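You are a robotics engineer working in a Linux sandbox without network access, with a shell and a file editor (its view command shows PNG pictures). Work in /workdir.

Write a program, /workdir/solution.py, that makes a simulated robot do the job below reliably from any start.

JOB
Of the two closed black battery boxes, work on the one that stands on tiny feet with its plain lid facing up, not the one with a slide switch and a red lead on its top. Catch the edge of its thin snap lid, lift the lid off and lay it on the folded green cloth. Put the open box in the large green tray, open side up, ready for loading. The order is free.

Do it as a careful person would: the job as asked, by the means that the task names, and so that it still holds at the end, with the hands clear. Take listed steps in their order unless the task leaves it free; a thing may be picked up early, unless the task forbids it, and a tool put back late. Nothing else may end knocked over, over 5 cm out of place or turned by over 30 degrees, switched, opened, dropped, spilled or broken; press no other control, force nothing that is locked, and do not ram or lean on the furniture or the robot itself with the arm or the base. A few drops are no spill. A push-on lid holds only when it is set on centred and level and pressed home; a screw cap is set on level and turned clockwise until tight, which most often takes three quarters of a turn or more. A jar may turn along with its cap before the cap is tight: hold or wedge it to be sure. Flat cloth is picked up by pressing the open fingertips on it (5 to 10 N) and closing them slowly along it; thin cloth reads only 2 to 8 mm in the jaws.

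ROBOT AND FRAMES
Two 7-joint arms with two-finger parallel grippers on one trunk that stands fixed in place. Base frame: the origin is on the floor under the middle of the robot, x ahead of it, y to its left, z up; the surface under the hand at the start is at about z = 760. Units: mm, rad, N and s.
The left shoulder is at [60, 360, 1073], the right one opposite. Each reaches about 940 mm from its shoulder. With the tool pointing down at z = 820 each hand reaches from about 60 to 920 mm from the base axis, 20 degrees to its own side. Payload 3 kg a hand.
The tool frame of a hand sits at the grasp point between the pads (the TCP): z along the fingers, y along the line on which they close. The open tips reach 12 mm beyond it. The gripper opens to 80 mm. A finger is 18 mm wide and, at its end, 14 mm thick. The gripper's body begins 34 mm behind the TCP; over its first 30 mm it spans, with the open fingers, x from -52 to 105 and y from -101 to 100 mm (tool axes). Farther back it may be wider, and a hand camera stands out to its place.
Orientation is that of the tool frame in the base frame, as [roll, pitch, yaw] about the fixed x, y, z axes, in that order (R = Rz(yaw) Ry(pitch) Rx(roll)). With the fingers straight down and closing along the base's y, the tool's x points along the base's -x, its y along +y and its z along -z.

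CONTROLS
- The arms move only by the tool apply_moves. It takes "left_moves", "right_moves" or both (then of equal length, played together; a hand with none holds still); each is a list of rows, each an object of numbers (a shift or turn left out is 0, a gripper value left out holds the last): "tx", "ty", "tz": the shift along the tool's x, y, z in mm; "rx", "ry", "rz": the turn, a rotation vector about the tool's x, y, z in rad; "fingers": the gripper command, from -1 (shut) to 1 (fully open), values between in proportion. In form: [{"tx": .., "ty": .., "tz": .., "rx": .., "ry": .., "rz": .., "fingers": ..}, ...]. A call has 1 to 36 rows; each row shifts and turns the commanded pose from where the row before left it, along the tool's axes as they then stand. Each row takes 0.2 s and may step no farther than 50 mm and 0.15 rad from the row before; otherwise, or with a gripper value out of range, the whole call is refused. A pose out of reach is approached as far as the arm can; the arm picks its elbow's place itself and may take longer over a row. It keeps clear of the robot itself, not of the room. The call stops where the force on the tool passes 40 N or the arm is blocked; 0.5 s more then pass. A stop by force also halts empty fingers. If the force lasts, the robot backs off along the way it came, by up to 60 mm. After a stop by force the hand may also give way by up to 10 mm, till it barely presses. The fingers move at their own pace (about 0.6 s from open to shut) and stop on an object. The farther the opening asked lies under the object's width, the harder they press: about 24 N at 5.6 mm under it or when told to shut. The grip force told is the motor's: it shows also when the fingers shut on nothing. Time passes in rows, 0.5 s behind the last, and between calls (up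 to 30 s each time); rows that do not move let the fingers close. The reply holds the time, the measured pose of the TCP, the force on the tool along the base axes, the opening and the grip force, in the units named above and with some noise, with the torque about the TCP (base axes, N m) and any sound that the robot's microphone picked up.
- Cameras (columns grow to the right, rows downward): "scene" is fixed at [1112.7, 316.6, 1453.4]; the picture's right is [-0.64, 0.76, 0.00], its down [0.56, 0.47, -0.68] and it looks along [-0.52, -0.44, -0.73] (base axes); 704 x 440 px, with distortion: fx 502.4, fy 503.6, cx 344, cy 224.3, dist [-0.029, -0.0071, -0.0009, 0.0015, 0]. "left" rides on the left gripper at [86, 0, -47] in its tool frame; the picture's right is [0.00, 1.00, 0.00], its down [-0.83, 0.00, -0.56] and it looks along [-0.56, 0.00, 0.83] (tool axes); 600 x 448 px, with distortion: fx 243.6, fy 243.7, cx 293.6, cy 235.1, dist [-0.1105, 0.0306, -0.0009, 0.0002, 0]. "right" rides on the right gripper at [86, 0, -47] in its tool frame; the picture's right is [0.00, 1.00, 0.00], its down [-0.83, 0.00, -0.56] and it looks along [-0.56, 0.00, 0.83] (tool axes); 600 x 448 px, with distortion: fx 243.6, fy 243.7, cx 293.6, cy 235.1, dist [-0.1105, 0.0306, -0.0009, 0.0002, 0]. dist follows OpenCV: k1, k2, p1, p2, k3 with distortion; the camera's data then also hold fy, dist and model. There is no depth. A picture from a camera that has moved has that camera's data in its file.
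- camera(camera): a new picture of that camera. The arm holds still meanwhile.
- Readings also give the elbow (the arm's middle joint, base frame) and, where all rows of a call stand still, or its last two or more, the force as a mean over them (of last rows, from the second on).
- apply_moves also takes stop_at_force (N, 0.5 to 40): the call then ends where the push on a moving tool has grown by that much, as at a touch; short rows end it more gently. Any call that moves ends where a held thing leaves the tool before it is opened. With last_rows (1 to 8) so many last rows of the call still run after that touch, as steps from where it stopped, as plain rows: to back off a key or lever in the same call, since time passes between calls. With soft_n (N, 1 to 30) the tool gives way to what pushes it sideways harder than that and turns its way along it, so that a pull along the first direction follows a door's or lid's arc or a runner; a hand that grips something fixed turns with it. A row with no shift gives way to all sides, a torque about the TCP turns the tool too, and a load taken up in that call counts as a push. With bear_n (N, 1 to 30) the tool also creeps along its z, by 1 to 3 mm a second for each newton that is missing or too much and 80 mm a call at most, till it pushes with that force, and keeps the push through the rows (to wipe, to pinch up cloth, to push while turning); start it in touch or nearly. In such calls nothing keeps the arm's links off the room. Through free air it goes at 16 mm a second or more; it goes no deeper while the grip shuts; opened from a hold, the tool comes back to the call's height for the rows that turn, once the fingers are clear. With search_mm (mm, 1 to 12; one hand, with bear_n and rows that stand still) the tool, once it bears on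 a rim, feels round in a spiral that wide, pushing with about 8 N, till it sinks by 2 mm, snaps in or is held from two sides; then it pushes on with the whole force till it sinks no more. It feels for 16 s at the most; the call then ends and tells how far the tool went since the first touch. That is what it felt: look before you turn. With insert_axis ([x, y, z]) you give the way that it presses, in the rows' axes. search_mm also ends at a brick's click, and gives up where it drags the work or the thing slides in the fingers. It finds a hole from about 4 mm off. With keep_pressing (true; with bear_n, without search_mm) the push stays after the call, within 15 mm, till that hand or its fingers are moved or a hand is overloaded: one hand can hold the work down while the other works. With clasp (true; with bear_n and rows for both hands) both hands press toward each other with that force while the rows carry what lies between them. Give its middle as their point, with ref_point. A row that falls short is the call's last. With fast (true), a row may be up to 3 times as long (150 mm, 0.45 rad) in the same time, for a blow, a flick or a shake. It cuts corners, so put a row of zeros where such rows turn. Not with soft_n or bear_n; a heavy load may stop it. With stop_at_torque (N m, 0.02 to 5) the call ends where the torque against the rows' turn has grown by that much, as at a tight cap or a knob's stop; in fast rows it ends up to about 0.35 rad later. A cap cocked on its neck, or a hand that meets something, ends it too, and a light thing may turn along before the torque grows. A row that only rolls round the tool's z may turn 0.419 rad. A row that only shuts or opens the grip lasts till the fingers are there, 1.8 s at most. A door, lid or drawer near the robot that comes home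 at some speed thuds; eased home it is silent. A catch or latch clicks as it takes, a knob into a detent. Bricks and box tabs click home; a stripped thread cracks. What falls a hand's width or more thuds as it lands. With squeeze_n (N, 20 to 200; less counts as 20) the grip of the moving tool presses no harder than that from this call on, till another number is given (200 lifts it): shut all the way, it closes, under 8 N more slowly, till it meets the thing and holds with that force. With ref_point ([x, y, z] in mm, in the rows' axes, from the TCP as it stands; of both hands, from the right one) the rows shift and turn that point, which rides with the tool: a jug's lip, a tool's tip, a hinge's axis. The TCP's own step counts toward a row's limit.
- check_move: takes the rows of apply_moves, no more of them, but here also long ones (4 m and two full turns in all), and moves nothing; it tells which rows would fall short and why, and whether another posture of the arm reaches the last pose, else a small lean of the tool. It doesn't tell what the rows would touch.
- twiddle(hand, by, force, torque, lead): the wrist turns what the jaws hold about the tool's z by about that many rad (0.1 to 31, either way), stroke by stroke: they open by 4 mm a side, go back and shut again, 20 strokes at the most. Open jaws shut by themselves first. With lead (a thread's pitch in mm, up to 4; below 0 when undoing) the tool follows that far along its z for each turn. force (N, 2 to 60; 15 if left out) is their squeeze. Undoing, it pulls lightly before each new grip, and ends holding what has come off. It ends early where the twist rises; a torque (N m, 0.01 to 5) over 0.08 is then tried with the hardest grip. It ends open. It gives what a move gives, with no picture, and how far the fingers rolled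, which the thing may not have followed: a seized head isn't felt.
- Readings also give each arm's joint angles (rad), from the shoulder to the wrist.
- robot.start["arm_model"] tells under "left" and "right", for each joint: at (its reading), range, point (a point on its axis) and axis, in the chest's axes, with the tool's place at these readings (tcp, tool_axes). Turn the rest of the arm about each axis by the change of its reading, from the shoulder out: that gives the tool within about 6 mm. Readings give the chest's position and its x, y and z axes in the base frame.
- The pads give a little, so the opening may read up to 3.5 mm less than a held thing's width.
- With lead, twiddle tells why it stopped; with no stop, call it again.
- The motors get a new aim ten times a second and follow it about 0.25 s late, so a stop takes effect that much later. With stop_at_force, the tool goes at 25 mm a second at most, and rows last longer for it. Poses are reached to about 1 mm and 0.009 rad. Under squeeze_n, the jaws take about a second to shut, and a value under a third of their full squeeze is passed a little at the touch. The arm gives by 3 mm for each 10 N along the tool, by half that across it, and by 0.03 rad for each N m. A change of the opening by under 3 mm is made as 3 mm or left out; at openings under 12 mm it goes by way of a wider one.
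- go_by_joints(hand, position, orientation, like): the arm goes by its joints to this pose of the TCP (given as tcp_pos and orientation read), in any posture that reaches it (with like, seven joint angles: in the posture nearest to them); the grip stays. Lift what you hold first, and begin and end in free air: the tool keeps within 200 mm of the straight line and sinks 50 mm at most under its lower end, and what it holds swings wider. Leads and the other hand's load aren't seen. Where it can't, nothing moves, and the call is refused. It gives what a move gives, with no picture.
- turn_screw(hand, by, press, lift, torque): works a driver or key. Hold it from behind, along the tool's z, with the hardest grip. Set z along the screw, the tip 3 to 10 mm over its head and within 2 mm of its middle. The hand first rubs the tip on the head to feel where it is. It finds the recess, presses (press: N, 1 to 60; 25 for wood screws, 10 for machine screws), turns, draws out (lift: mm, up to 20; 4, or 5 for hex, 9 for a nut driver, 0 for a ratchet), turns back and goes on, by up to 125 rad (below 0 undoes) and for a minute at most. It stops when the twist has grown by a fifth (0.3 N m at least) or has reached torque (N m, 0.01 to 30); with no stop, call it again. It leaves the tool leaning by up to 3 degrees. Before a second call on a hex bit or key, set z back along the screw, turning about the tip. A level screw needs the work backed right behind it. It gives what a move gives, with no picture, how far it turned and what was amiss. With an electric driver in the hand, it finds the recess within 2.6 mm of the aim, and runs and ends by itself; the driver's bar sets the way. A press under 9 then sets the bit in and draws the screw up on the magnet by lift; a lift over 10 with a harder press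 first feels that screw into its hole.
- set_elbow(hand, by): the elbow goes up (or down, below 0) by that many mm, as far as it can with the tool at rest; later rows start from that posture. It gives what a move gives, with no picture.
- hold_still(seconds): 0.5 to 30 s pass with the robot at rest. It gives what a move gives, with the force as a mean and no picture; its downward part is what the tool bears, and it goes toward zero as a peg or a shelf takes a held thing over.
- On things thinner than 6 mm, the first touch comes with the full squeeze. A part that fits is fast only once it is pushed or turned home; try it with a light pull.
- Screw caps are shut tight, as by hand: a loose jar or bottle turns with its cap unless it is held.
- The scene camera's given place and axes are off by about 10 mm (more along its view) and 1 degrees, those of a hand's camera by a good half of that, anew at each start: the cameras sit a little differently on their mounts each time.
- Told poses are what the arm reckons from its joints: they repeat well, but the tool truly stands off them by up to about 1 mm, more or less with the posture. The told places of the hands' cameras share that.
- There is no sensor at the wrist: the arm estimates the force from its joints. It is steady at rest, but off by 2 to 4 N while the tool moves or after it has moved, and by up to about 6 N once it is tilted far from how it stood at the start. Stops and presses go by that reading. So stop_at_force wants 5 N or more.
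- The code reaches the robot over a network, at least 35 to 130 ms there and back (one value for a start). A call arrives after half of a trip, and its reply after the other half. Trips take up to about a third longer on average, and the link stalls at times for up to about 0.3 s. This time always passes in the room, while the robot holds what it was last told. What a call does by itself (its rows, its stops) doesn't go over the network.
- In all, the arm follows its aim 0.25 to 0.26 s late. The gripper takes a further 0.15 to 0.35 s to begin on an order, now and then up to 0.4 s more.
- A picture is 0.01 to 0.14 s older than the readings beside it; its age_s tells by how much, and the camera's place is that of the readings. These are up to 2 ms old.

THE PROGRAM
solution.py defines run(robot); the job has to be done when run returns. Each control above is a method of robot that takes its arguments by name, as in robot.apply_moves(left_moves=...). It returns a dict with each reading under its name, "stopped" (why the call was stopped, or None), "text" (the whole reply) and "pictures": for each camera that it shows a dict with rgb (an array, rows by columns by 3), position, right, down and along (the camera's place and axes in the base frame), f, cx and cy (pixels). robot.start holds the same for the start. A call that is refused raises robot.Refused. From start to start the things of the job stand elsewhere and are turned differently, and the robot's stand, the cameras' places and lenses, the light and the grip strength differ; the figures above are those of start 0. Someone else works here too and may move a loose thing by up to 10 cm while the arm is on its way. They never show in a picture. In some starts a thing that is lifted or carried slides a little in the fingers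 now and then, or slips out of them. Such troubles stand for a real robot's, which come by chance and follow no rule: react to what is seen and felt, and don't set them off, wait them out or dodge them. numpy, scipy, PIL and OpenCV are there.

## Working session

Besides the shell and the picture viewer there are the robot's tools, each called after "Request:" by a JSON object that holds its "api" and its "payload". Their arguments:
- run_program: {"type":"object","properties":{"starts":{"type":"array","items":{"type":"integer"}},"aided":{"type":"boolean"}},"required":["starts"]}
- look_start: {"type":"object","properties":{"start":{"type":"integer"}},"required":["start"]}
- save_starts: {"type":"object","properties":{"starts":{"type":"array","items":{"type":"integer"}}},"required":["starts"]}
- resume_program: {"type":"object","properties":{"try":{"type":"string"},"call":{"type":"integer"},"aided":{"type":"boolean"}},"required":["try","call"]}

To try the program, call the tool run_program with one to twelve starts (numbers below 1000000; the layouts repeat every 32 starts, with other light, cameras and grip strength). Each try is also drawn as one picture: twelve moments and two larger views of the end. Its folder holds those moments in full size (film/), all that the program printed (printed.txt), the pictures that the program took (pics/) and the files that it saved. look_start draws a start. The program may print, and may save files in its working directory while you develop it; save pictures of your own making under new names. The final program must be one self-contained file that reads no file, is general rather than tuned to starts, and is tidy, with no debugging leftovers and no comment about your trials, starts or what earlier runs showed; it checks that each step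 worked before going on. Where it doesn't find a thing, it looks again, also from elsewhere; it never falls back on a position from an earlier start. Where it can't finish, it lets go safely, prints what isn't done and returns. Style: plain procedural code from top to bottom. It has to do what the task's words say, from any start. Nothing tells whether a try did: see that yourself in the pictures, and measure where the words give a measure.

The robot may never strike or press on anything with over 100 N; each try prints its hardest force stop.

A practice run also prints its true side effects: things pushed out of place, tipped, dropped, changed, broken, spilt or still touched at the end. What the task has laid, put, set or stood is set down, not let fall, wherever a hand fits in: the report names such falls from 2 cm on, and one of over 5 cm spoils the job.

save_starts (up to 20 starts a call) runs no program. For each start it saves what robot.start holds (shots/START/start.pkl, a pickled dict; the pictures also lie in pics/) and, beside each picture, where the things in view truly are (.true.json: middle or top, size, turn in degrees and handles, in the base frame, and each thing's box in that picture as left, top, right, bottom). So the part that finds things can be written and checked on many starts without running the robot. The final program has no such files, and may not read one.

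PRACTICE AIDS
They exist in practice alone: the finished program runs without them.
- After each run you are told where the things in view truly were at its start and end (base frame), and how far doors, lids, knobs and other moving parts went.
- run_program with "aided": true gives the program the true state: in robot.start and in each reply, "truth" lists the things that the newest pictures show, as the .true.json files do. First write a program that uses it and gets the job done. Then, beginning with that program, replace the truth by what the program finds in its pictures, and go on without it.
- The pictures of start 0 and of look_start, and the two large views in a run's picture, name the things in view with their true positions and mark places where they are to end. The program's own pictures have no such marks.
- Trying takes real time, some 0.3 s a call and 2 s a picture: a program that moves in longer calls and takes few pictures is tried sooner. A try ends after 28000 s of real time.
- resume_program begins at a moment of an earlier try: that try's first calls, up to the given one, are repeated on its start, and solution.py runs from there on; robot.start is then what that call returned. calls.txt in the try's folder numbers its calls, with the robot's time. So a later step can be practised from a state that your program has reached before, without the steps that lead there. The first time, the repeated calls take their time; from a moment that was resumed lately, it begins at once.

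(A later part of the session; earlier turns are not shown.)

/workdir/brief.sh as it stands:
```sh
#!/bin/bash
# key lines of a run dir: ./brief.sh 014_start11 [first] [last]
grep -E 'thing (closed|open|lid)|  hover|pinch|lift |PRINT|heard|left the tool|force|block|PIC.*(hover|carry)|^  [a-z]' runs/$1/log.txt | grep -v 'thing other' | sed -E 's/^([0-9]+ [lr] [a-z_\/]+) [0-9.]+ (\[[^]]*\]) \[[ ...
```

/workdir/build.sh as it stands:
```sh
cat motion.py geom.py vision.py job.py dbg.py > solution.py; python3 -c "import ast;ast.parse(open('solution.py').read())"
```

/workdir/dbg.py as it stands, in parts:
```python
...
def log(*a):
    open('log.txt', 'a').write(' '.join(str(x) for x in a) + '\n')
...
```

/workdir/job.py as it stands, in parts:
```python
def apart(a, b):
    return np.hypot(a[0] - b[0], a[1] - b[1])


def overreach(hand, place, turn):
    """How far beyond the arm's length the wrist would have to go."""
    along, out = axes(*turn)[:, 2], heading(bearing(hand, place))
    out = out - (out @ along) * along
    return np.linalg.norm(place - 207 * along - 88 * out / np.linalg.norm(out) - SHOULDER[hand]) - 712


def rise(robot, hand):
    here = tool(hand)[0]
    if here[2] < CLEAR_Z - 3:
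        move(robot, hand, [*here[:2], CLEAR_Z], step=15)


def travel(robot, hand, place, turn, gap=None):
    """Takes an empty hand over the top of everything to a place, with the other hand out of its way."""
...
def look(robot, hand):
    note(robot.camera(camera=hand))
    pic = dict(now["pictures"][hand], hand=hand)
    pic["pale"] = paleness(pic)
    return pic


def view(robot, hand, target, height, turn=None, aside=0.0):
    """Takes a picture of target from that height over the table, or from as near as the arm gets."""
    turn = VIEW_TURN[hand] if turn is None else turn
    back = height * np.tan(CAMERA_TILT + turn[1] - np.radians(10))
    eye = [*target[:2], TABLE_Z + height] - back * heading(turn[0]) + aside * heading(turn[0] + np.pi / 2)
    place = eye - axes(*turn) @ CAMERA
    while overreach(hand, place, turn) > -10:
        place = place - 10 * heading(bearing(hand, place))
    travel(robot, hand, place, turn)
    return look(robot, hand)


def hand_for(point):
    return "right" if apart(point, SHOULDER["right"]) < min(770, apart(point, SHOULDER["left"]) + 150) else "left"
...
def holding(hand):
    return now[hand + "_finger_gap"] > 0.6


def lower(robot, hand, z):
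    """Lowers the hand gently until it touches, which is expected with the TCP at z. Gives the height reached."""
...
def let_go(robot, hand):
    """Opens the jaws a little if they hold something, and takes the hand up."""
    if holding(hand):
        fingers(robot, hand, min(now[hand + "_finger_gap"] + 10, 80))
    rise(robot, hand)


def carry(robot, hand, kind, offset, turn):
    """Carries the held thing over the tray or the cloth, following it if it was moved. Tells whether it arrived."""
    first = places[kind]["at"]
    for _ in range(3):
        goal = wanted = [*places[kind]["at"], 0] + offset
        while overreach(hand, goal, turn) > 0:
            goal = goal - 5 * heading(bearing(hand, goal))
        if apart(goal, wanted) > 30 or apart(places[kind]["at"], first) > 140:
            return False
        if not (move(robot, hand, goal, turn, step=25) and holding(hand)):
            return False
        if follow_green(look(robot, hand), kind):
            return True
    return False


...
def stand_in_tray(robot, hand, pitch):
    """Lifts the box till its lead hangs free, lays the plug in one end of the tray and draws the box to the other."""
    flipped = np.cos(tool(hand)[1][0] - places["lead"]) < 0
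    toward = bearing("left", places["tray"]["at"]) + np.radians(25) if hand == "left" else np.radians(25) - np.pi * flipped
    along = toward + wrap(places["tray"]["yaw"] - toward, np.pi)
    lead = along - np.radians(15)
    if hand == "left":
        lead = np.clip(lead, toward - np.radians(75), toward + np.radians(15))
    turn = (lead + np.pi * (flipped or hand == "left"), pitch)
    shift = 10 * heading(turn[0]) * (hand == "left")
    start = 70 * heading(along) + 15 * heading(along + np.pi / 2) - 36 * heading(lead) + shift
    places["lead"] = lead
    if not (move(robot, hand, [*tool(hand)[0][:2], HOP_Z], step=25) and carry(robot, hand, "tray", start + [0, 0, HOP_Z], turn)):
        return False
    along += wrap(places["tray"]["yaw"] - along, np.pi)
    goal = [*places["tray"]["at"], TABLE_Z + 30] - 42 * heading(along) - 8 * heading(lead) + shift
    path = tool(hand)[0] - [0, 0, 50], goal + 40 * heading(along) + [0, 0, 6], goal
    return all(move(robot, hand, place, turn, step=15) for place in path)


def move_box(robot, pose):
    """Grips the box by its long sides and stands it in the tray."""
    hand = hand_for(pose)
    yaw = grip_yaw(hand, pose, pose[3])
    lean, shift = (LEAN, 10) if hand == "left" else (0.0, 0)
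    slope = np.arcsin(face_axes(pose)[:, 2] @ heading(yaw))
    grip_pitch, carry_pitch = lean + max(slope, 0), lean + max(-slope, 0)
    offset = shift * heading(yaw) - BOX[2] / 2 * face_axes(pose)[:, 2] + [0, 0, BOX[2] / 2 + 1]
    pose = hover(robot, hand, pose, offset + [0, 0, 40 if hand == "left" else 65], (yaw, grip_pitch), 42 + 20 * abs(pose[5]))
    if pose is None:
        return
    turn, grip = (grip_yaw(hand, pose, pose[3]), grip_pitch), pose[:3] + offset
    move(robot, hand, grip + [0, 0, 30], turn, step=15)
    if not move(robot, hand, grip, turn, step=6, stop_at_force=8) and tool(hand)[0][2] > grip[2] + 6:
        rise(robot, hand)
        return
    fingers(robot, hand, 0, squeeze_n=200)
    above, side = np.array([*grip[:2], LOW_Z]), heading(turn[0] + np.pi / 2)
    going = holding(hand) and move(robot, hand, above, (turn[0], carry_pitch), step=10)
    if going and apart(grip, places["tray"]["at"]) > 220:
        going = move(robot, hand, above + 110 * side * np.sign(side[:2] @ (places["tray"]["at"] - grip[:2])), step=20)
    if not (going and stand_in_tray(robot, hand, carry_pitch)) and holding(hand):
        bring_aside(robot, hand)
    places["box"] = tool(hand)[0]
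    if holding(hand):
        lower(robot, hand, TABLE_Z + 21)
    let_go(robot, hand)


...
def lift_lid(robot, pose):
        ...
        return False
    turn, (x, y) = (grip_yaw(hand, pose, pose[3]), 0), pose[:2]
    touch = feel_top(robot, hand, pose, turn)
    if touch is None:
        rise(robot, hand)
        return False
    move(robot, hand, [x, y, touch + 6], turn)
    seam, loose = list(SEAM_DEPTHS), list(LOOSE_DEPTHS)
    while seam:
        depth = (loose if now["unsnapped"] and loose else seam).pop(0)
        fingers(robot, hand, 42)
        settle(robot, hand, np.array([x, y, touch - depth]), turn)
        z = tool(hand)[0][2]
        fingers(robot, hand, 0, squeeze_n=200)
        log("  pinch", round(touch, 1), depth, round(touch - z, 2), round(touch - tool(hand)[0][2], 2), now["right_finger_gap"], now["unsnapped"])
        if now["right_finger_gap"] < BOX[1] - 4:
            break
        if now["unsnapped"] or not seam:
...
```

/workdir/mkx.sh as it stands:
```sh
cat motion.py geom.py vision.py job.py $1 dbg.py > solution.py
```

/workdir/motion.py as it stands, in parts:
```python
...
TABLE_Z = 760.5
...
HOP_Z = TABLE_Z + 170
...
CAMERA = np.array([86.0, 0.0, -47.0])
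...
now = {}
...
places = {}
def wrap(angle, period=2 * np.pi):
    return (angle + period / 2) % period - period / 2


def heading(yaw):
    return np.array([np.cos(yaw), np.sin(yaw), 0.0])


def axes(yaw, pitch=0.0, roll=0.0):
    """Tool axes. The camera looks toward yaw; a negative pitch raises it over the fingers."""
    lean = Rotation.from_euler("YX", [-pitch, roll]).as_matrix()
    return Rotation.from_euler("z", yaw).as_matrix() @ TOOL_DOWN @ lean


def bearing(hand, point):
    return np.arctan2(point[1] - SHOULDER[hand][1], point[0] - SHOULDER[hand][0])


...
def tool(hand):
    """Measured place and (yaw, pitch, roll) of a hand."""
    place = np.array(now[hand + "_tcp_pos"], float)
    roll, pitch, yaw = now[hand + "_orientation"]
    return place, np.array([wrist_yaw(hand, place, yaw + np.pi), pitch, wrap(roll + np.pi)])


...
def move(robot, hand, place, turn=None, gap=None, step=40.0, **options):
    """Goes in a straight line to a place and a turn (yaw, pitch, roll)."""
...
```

View /workdir/pics/a.png

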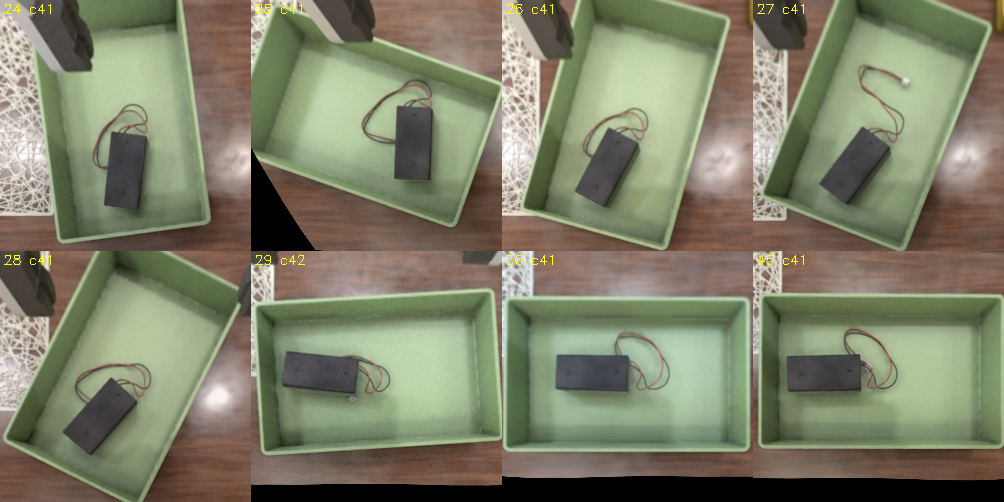

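```bash
cd /workdir
grep -E '^(2[6-9]|3[0-8]) ' runs/029_start30/log.txt | cut -c1-140; ./brief.sh 029_start28 1 22; ./brief.sh 029_start25 1 22
cat > x6.py <<'E'

def prepare(robot): pass
def work(robot):
    h='left'
    p0,t=tool(h); turn=(t[0],t[1])
    r=robot.camera(camera='left')
    tray=[q for q in r['truth'] if q['name']=='kit tray' and 'centre' in q][0]
    c=np.array([*tray['centre'][:2],0.0]); a=np.radians(tray['yaw'])
    toward=bearing('left',c)+np.radians(25); along=toward+wrap(a-toward,np.pi)
    lead=t[0]-np.pi; shift=10*heading(turn[0])
    goal=c-42*heading(along)-8*heading(lead)+shift
    s=np.array([*p0[:2],0.0])
    def plug():
        r=robot.camera(camera='left')
        q=[q for q in r['truth'] if q['name']=='footed box plug' and 'centre' in q]
        b=[q for q in r['truth'] if q['name']=='footed battery box' and 'centre' in q][0]
        if not q: return None
        d=np.array(q[0]['centre'])-b['centre']
        return int(d@heading(lead)),int(d@heading(lead+np.pi/2)),int(q[0]['centre'][2])
    V={'old':[(0,880),(1,805)],'a':[(0,895),(0.85,850),(1,805)],'b':[(0,885),(1,860),(1,805)],'c':[(0,880),(0.5,872),(1,830),(1,805)],'d':[(0,905),(1,840),(1,805)]}
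    for rep in range(2):
        for name,path in V.items():
            out=[]
            for f,z in path:
                move(robot,h,s+f*(goal-s)+[0,0,z],turn,step=15)
                if rep==0: out.append(plug())
            move(robot,h,goal+[0,0,789],turn,step=5)
            log('RES',name,out,'->',plug())
            if not holding(h): return
            move(robot,h,goal+[0,0,HOP_Z],turn,step=25)
            move(robot,h,p0,turn,step=25)
    move(robot,h,goal+[0,0,790],turn,step=25); lower(robot,h,781); let_go(robot,h)
E
./mkx.sh x6.py
```

```text
26 l move_box/fingers 42.1 [855.8, 73.1, 778.0] [3.142, -0.422, -0.065] [3.3, 1.5, 1.2] g 32.8 28.0 
27 l move_box 44.0 [854.7, 72.9, 821.4] [-3.14, -0.433, -0.065] [-0.4, 1.0, 0.2] g 32.8 27.7 
28 l move_box 46.2 [848.2, -18.0, 821.9] [3.14, -0.437, -0.066] [0.5, 0.6, 2.0] g 32.8 27.7 
29 l move_box/stand_in_tray 48.1 [848.2, -18.3, 930.7] [3.138, -0.438, -0.066] [-2.3, 0.8, 0.5] g 32.8 27.8 
30 l move_box/stand_in_tray/carry 51.3 [658.2, -205.7, 929.4] [3.141, -0.433, -1.578] [-0.9, 0.6, 3.3] g 32.8 27.9  heard: pop
31 PIC 11 l move_box/stand_in_tray/carry ('box', [658, -215, 922], -180, 0) ('box lid', [658, -215, 932], 180, 0)
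32 l move_box/stand_in_tray/<genexpr> 52.1 [657.3, -205.4, 923.7] [3.14, -0.433, -1.576] [1.9, 1.4, 1.4] g 32.8 27.7 
33 l move_box/stand_in_tray/<genexpr> 54.2 [641.6, -180.4, 839.1] [-3.135, -0.435, -1.611] [1.0, 0.6, 1.4] g 32.8 28.3 
34 l move_box/stand_in_tray/<genexpr> 55.5 [637.5, -148.3, 810.2] [-3.135, -0.433, -1.618] [1.4, 0.9, 0.5] g 32.8 28.3 
35 l move_box/lower 57.4 [636.9, -148.5, 791.7] [-3.135, -0.433, -1.618] [0.8, 0.7, 1.3] g 32.8 28.0 
36 l move_box/lower 60.2 [636.2, -148.6, 781.4] [-3.133, -0.44, -1.611] [0.0, 1.4, 1.6] g 32.8 28.8  the force on the tool changed by as muc
37 l move_box/let_go/fingers 61.3 [636.1, -148.7, 781.3] [-3.133, -0.44, -1.611] [0.0, 1.4, 0.9] g 42.7 0.2  heard: snap
38 l move_box/let_go/rise 63.1 [636.0, -148.9, 835.5] [-3.133, -0.44, -1.611] [1.0, 0.8, 2.3] g 42.7 0.0 
 mount [-2.1 2.7 1.3 -0.5 0.2 0.2] [-1.4 2.3 0.1 0.7 -0. -1. ] [ 690. -170.8] [ 654.7 -443.7] [862.8 73.9 780.5 3.1 0. 0. ] 4
 thing [863.8 73.6 777.6] [-4.2 0.1 -0.4] 0.97 0.03 0.03
23 PIC 10 l move_box/hover ('box',[864,73,770],-94,0) ('box lid',[864,73,779],-94,0)
 hover [863.4 74. 777.6] [-4.5 0.1 -0.4] 0.9
30 l move_box/stand_in_tray/carry [724.7,-158.0,930.3] g 32.6 37.8 heard: pop
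31 PIC 11 l move_box/stand_in_tray/carry ('box',[733,-166,922],-131,0) ('box lid',[733,-166,932],-131,0)
36 l move_box/lower [638.3,-139.1,781.2] g 32.6 38.1 TOUCH 
37 l move_box/let_go/fingers [638.3,-139.0,781.1] g 42.7 0.1 heard: snap
 thing [ 645.1 -147.8 781.7] [138.8 -0.9 -6. ] 1.0 0.02 0.03
47 PIC 15 r lift_lid/hover ('box',[646,-147,773],-131,7) ('box lid',[646,-148,783],-131,7)
 hover [ 645.3 -147.7 781.8] [139. -0.9 -6. ] 0.95
49 r lift_lid/feel_top [645.8,-147.6,795.5] g 15.0 0.1 TOUCH 
57 r lift_lid/fingers [645.2,-147.7,793.2] g 31.6 37.9 heard: pop
 pinch 795.1 2.1 2.0 1.9 31.6 True
 lift 50 1 31.8
 pinch 795.1 1.3 1.4 1.4 32.0 True
 lift 48 -1 32.0
 pinch 795.1 0.8 1.2 1.2 31.8 True
 lift 48 -1 31.8
 pinch 795.1 1.9 1.8 1.8 32.1 True
 lift 42 0 32.1
 pinch 795.1 2.3 2.3 2.4 32.1 True
 mount [ 1.2 4.8 12.9 -0.5 -0.2 0.3] [ 0.6 -5.1 -1.2 0.2 -0.2 0.1] [ 617.7 -130. ] [ 654.1 -383.1] [813. 121.2 780.5 3.1 -0. -0. ]
 thing [813.8 121.6 777.2] [175.6 0.5 -0.1] 0.98 0.05 0.04
23 PIC 10 l move_box/hover ('box',[814,123,770],-94,0) ('box lid',[814,123,779],-94,0)
 hover [813.5 121.3 777.2] [175.8 0.5 -0.1] 1.0
31 PIC 11 l move_box/stand_in_tray/carry ('box',[592,-58,922],-93,1) ('box lid',[592,-58,932],-93,2)
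36 l move_box/lower [585.5,-167.4,780.1] g 32.8 38.8 TOUCH 
 thing [ 595.9 -168.9 779.5] [177.8 -0.9 -2.8] 1.0 0.02 0.03
47 PIC 15 r lift_lid/hover ('box',[595,-168,772],-92,5) ('box lid',[595,-169,782],-92,5)
 hover [ 595.9 -168.8 779.6] [177.8 -0.9 -2.8] 0.88
49 r lift_lid/feel_top [595.7,-168.8,795.5] g 15.0 0.1 TOUCH 
50 r lift_lid/feel_top [596.0,-168.5,795.4] g 15.0 0.1 TOUCH 
 pinch 795.4 2.1 2.2 1.8 0.0 False
 thing [ 594.4 -181.4 779.3] [170. -1.2 1.8] 1.0 0.02 0.04
65 PIC 19 r lift_lid/hover ('box',[594,-181,771],-100,0) ('box lid',[594,-181,781],-100,0)
 hover [ 594.3 -181.5 779.4] [170.1 -1.2 1.8] 0.88
67 r lift_lid/feel_top [595.2,-181.8,794.0] g 15.0 0.0 TOUCH 
74 r lift_lid/fingers [594.8,-181.6,791.6] g 31.7 38.7 heard: pop
 pinch 793.5 2.1 2.1 1.9 31.7 True
 lift 66 30 31.7
79 PIC 22 r lay_lid/carry ('box',[593,-181,771],-100,0) ('box lid',[653,-383,806],-100,0)
81 r lay_lid/lower [654.4,-382.9,792.6] g 31.7 38.9 TOUCH 
 thing [ 593.5 -181.7 778.5] [170.3 -0.6 -0.4] 0.94 0.09 0.33
```

Request:
{"api": "resume_program", "payload": {"try": "029_start30", "call": 31, "aided": true}}

```text
start 30: the program ran to its end; ended at 179 s after 93 calls; force stops 0; side effects: none; picture: runs/030_start30/film.png
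truly, at the start (base frame, mm): footed battery box middle [864.0, 73.0, 770.0], turned -94.0 degrees; folded cleaning cloth middle [660.0, -418.0, 770.0], turned -86.0 degrees; kit tray top [633.0, -190.0, 763.0], turned -90.0 degrees; kit tray middle [633.0, -190.0, 775.0], turned -90.0 degrees; red jumper wire middle [715.0, 262.0, 762.0]; red jumper wire middle [729.0, 264.0, 762.0]; black jumper wire middle [720.0, 303.0, 762.0]; alkaline battery middle [748.0, 203.0, 768.0], turned 3.0 degrees; alkaline battery middle [748.0, 189.0, 768.0], turned 3.0 degrees; purple nine volt battery middle [747.0, 166.0, 769.0], turned -89.0 degrees; orange jumper wire middle [736.0, 304.0, 762.0]; green jumper wire middle [742.0, 308.0, 762.0]; white jumper wire middle [748.0, 303.0, 762.0]; blue jumper wire middle [755.0, 308.0, 762.0]; yellow jumper wire middle [761.0, 298.0, 762.0]; red battery lead middle [765.0, 102.0, 771.0]
truly, at the end (base frame, mm): footed battery box middle [633.0, -140.0, 771.0], turned -180.0 degrees; folded cleaning cloth middle [660.0, -418.0, 770.0], turned -86.0 degrees; kit tray top [633.0, -190.0, 763.0], turned -90.0 degrees; propeller middle [558.0, -616.0, 804.0], turned to 0.0 degrees (shut 0.0, open 360.0); motor module middle [550.0, -610.0, 780.0], turned -90.0 degrees; lamp module middle [650.0, -610.0, 775.0], turned -90.0 degrees; alkaline battery middle [748.0, 203.0, 768.0], turned 3.0 degrees; alkaline battery middle [748.0, 189.0, 768.0], turned 3.0 degrees; red probe lead middle [749.0, 479.0, 766.0]; purple nine volt battery middle [747.0, 166.0, 769.0], turned -89.0 degrees; voltmeter module middle [750.0, -610.0, 771.0], turned -90.0 degrees; microphone board middle [797.0, 200.0, 766.0], turned -90.0 degrees; black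 probe lead middle [749.0, 540.0, 766.0]; line sensor middle [832.0, 268.0, 765.0], turned -83.0 degrees; red probe middle [832.0, 448.0, 765.0], turned -90.0 degrees; digit display middle [827.0, 201.0, 767.0], turned -93.0 degrees
truly, parts that move: propeller turns from 0 (shut) to 360 (open) degrees: 0 at the start, 0 to 0 on the way, 0 at the end; yellow button cap slides from 0 (shut) to 0 (open) mm: -0 at the start, -0 to -0 on the way, -0 at the end; red button cap slides from 0 (shut) to 0 (open) mm: -0 at the start, -0 to -0 on the way, -0 at the end; green button cap slides from 0 (shut) to 0 (open) mm: -0 at the start, -0 to -0 on the way, -0 at the end; blue button cap slides from 0 (shut) to 0 (open) mm: -0 at the start, -0 to -0 on the way, -0 at the end
Done: the open box stands in the tray and its lid lies on the cloth.
```

```bash
cd /workdir; for d in $(ls runs | tail -1); do grep -E 'RES' runs/$d/log.txt | cut -c5-140; done
```

```text
old [None, (79, -6, 766)] -> (78, -2, 765)
a [(46, -10, 786), (63, -15, 766), (75, -8, 768)] -> (82, 25, 767)
b [None, (61, 0, 767), (65, 0, 767)] -> (66, 0, 766)
c [None, None, (80, 6, 767), (79, 6, 766)] -> (79, 7, 766)
d [(56, -2, 810), (73, 1, 767), (73, 2, 767)] -> (74, 1, 766)
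old [] -> (34, -27, 767)
a [] -> (94, 7, 767)
b [] -> (72, -19, 767)
c [] -> (95, 61, 766)
d [] -> (93, 50, 766)
```

```bash
cd /workdir && python3 - <<'E'
j=open('job.py').read()
j=j.replace('''def rise(robot, hand):''','''def reachable(hand, place, turn):
    """That place, or the nearest one toward the shoulder at which the arm is not fully stretched."""
    place = np.array(place, float)
    while overreach(hand, place, turn) > -3:
        place -= 3 * heading(bearing(hand, place))
    return place


def rise(robot, hand):''',1)
old=j[j.index("    place = eye - axes(*turn) @ CAMERA"):j.index("    return look(robot, hand)\n\n\ndef hand_for")]
j=j.replace(old,"    travel(robot, hand, reachable(hand, eye - axes(*turn) @ CAMERA, turn), turn)\n")
old=j[j.index('        goal = wanted = [*places[kind]'):j.index('        if apart(goal, wanted) > 30')]
j=j.replace(old,'''        wanted = [*places[kind]["at"], 0] + offset
        goal = reachable(hand, wanted, turn)
''')
old=j[j.index('    goal = [*places["tray"]["at"], TABLE_Z + 30]'):j.index("def move_box(")]
new='''    start, goal = tool(hand)[0][:2], places["tray"]["at"] + (shift - 40 * heading(along) - 8 * heading(lead))[:2]
    path = [[*(start + share * (goal - start)), TABLE_Z + height] for share, height in ((0, 135), (0.85, 90), (1, 45))]
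    return all(move(robot, hand, reachable(hand, place, turn), turn, step=15) for place in path)


'''
j=j.replace(old,new)
j=j.replace('''    while seam:
        depth = (loose if now["unsnapped"] and loose else seam).pop(0)''','''    while seam and (loose or not now["unsnapped"]):
        depth = (loose if now["unsnapped"] else seam).pop(0)''')
open('job.py','w').write(j)
E
./build.sh
```

```text
(no output)
```

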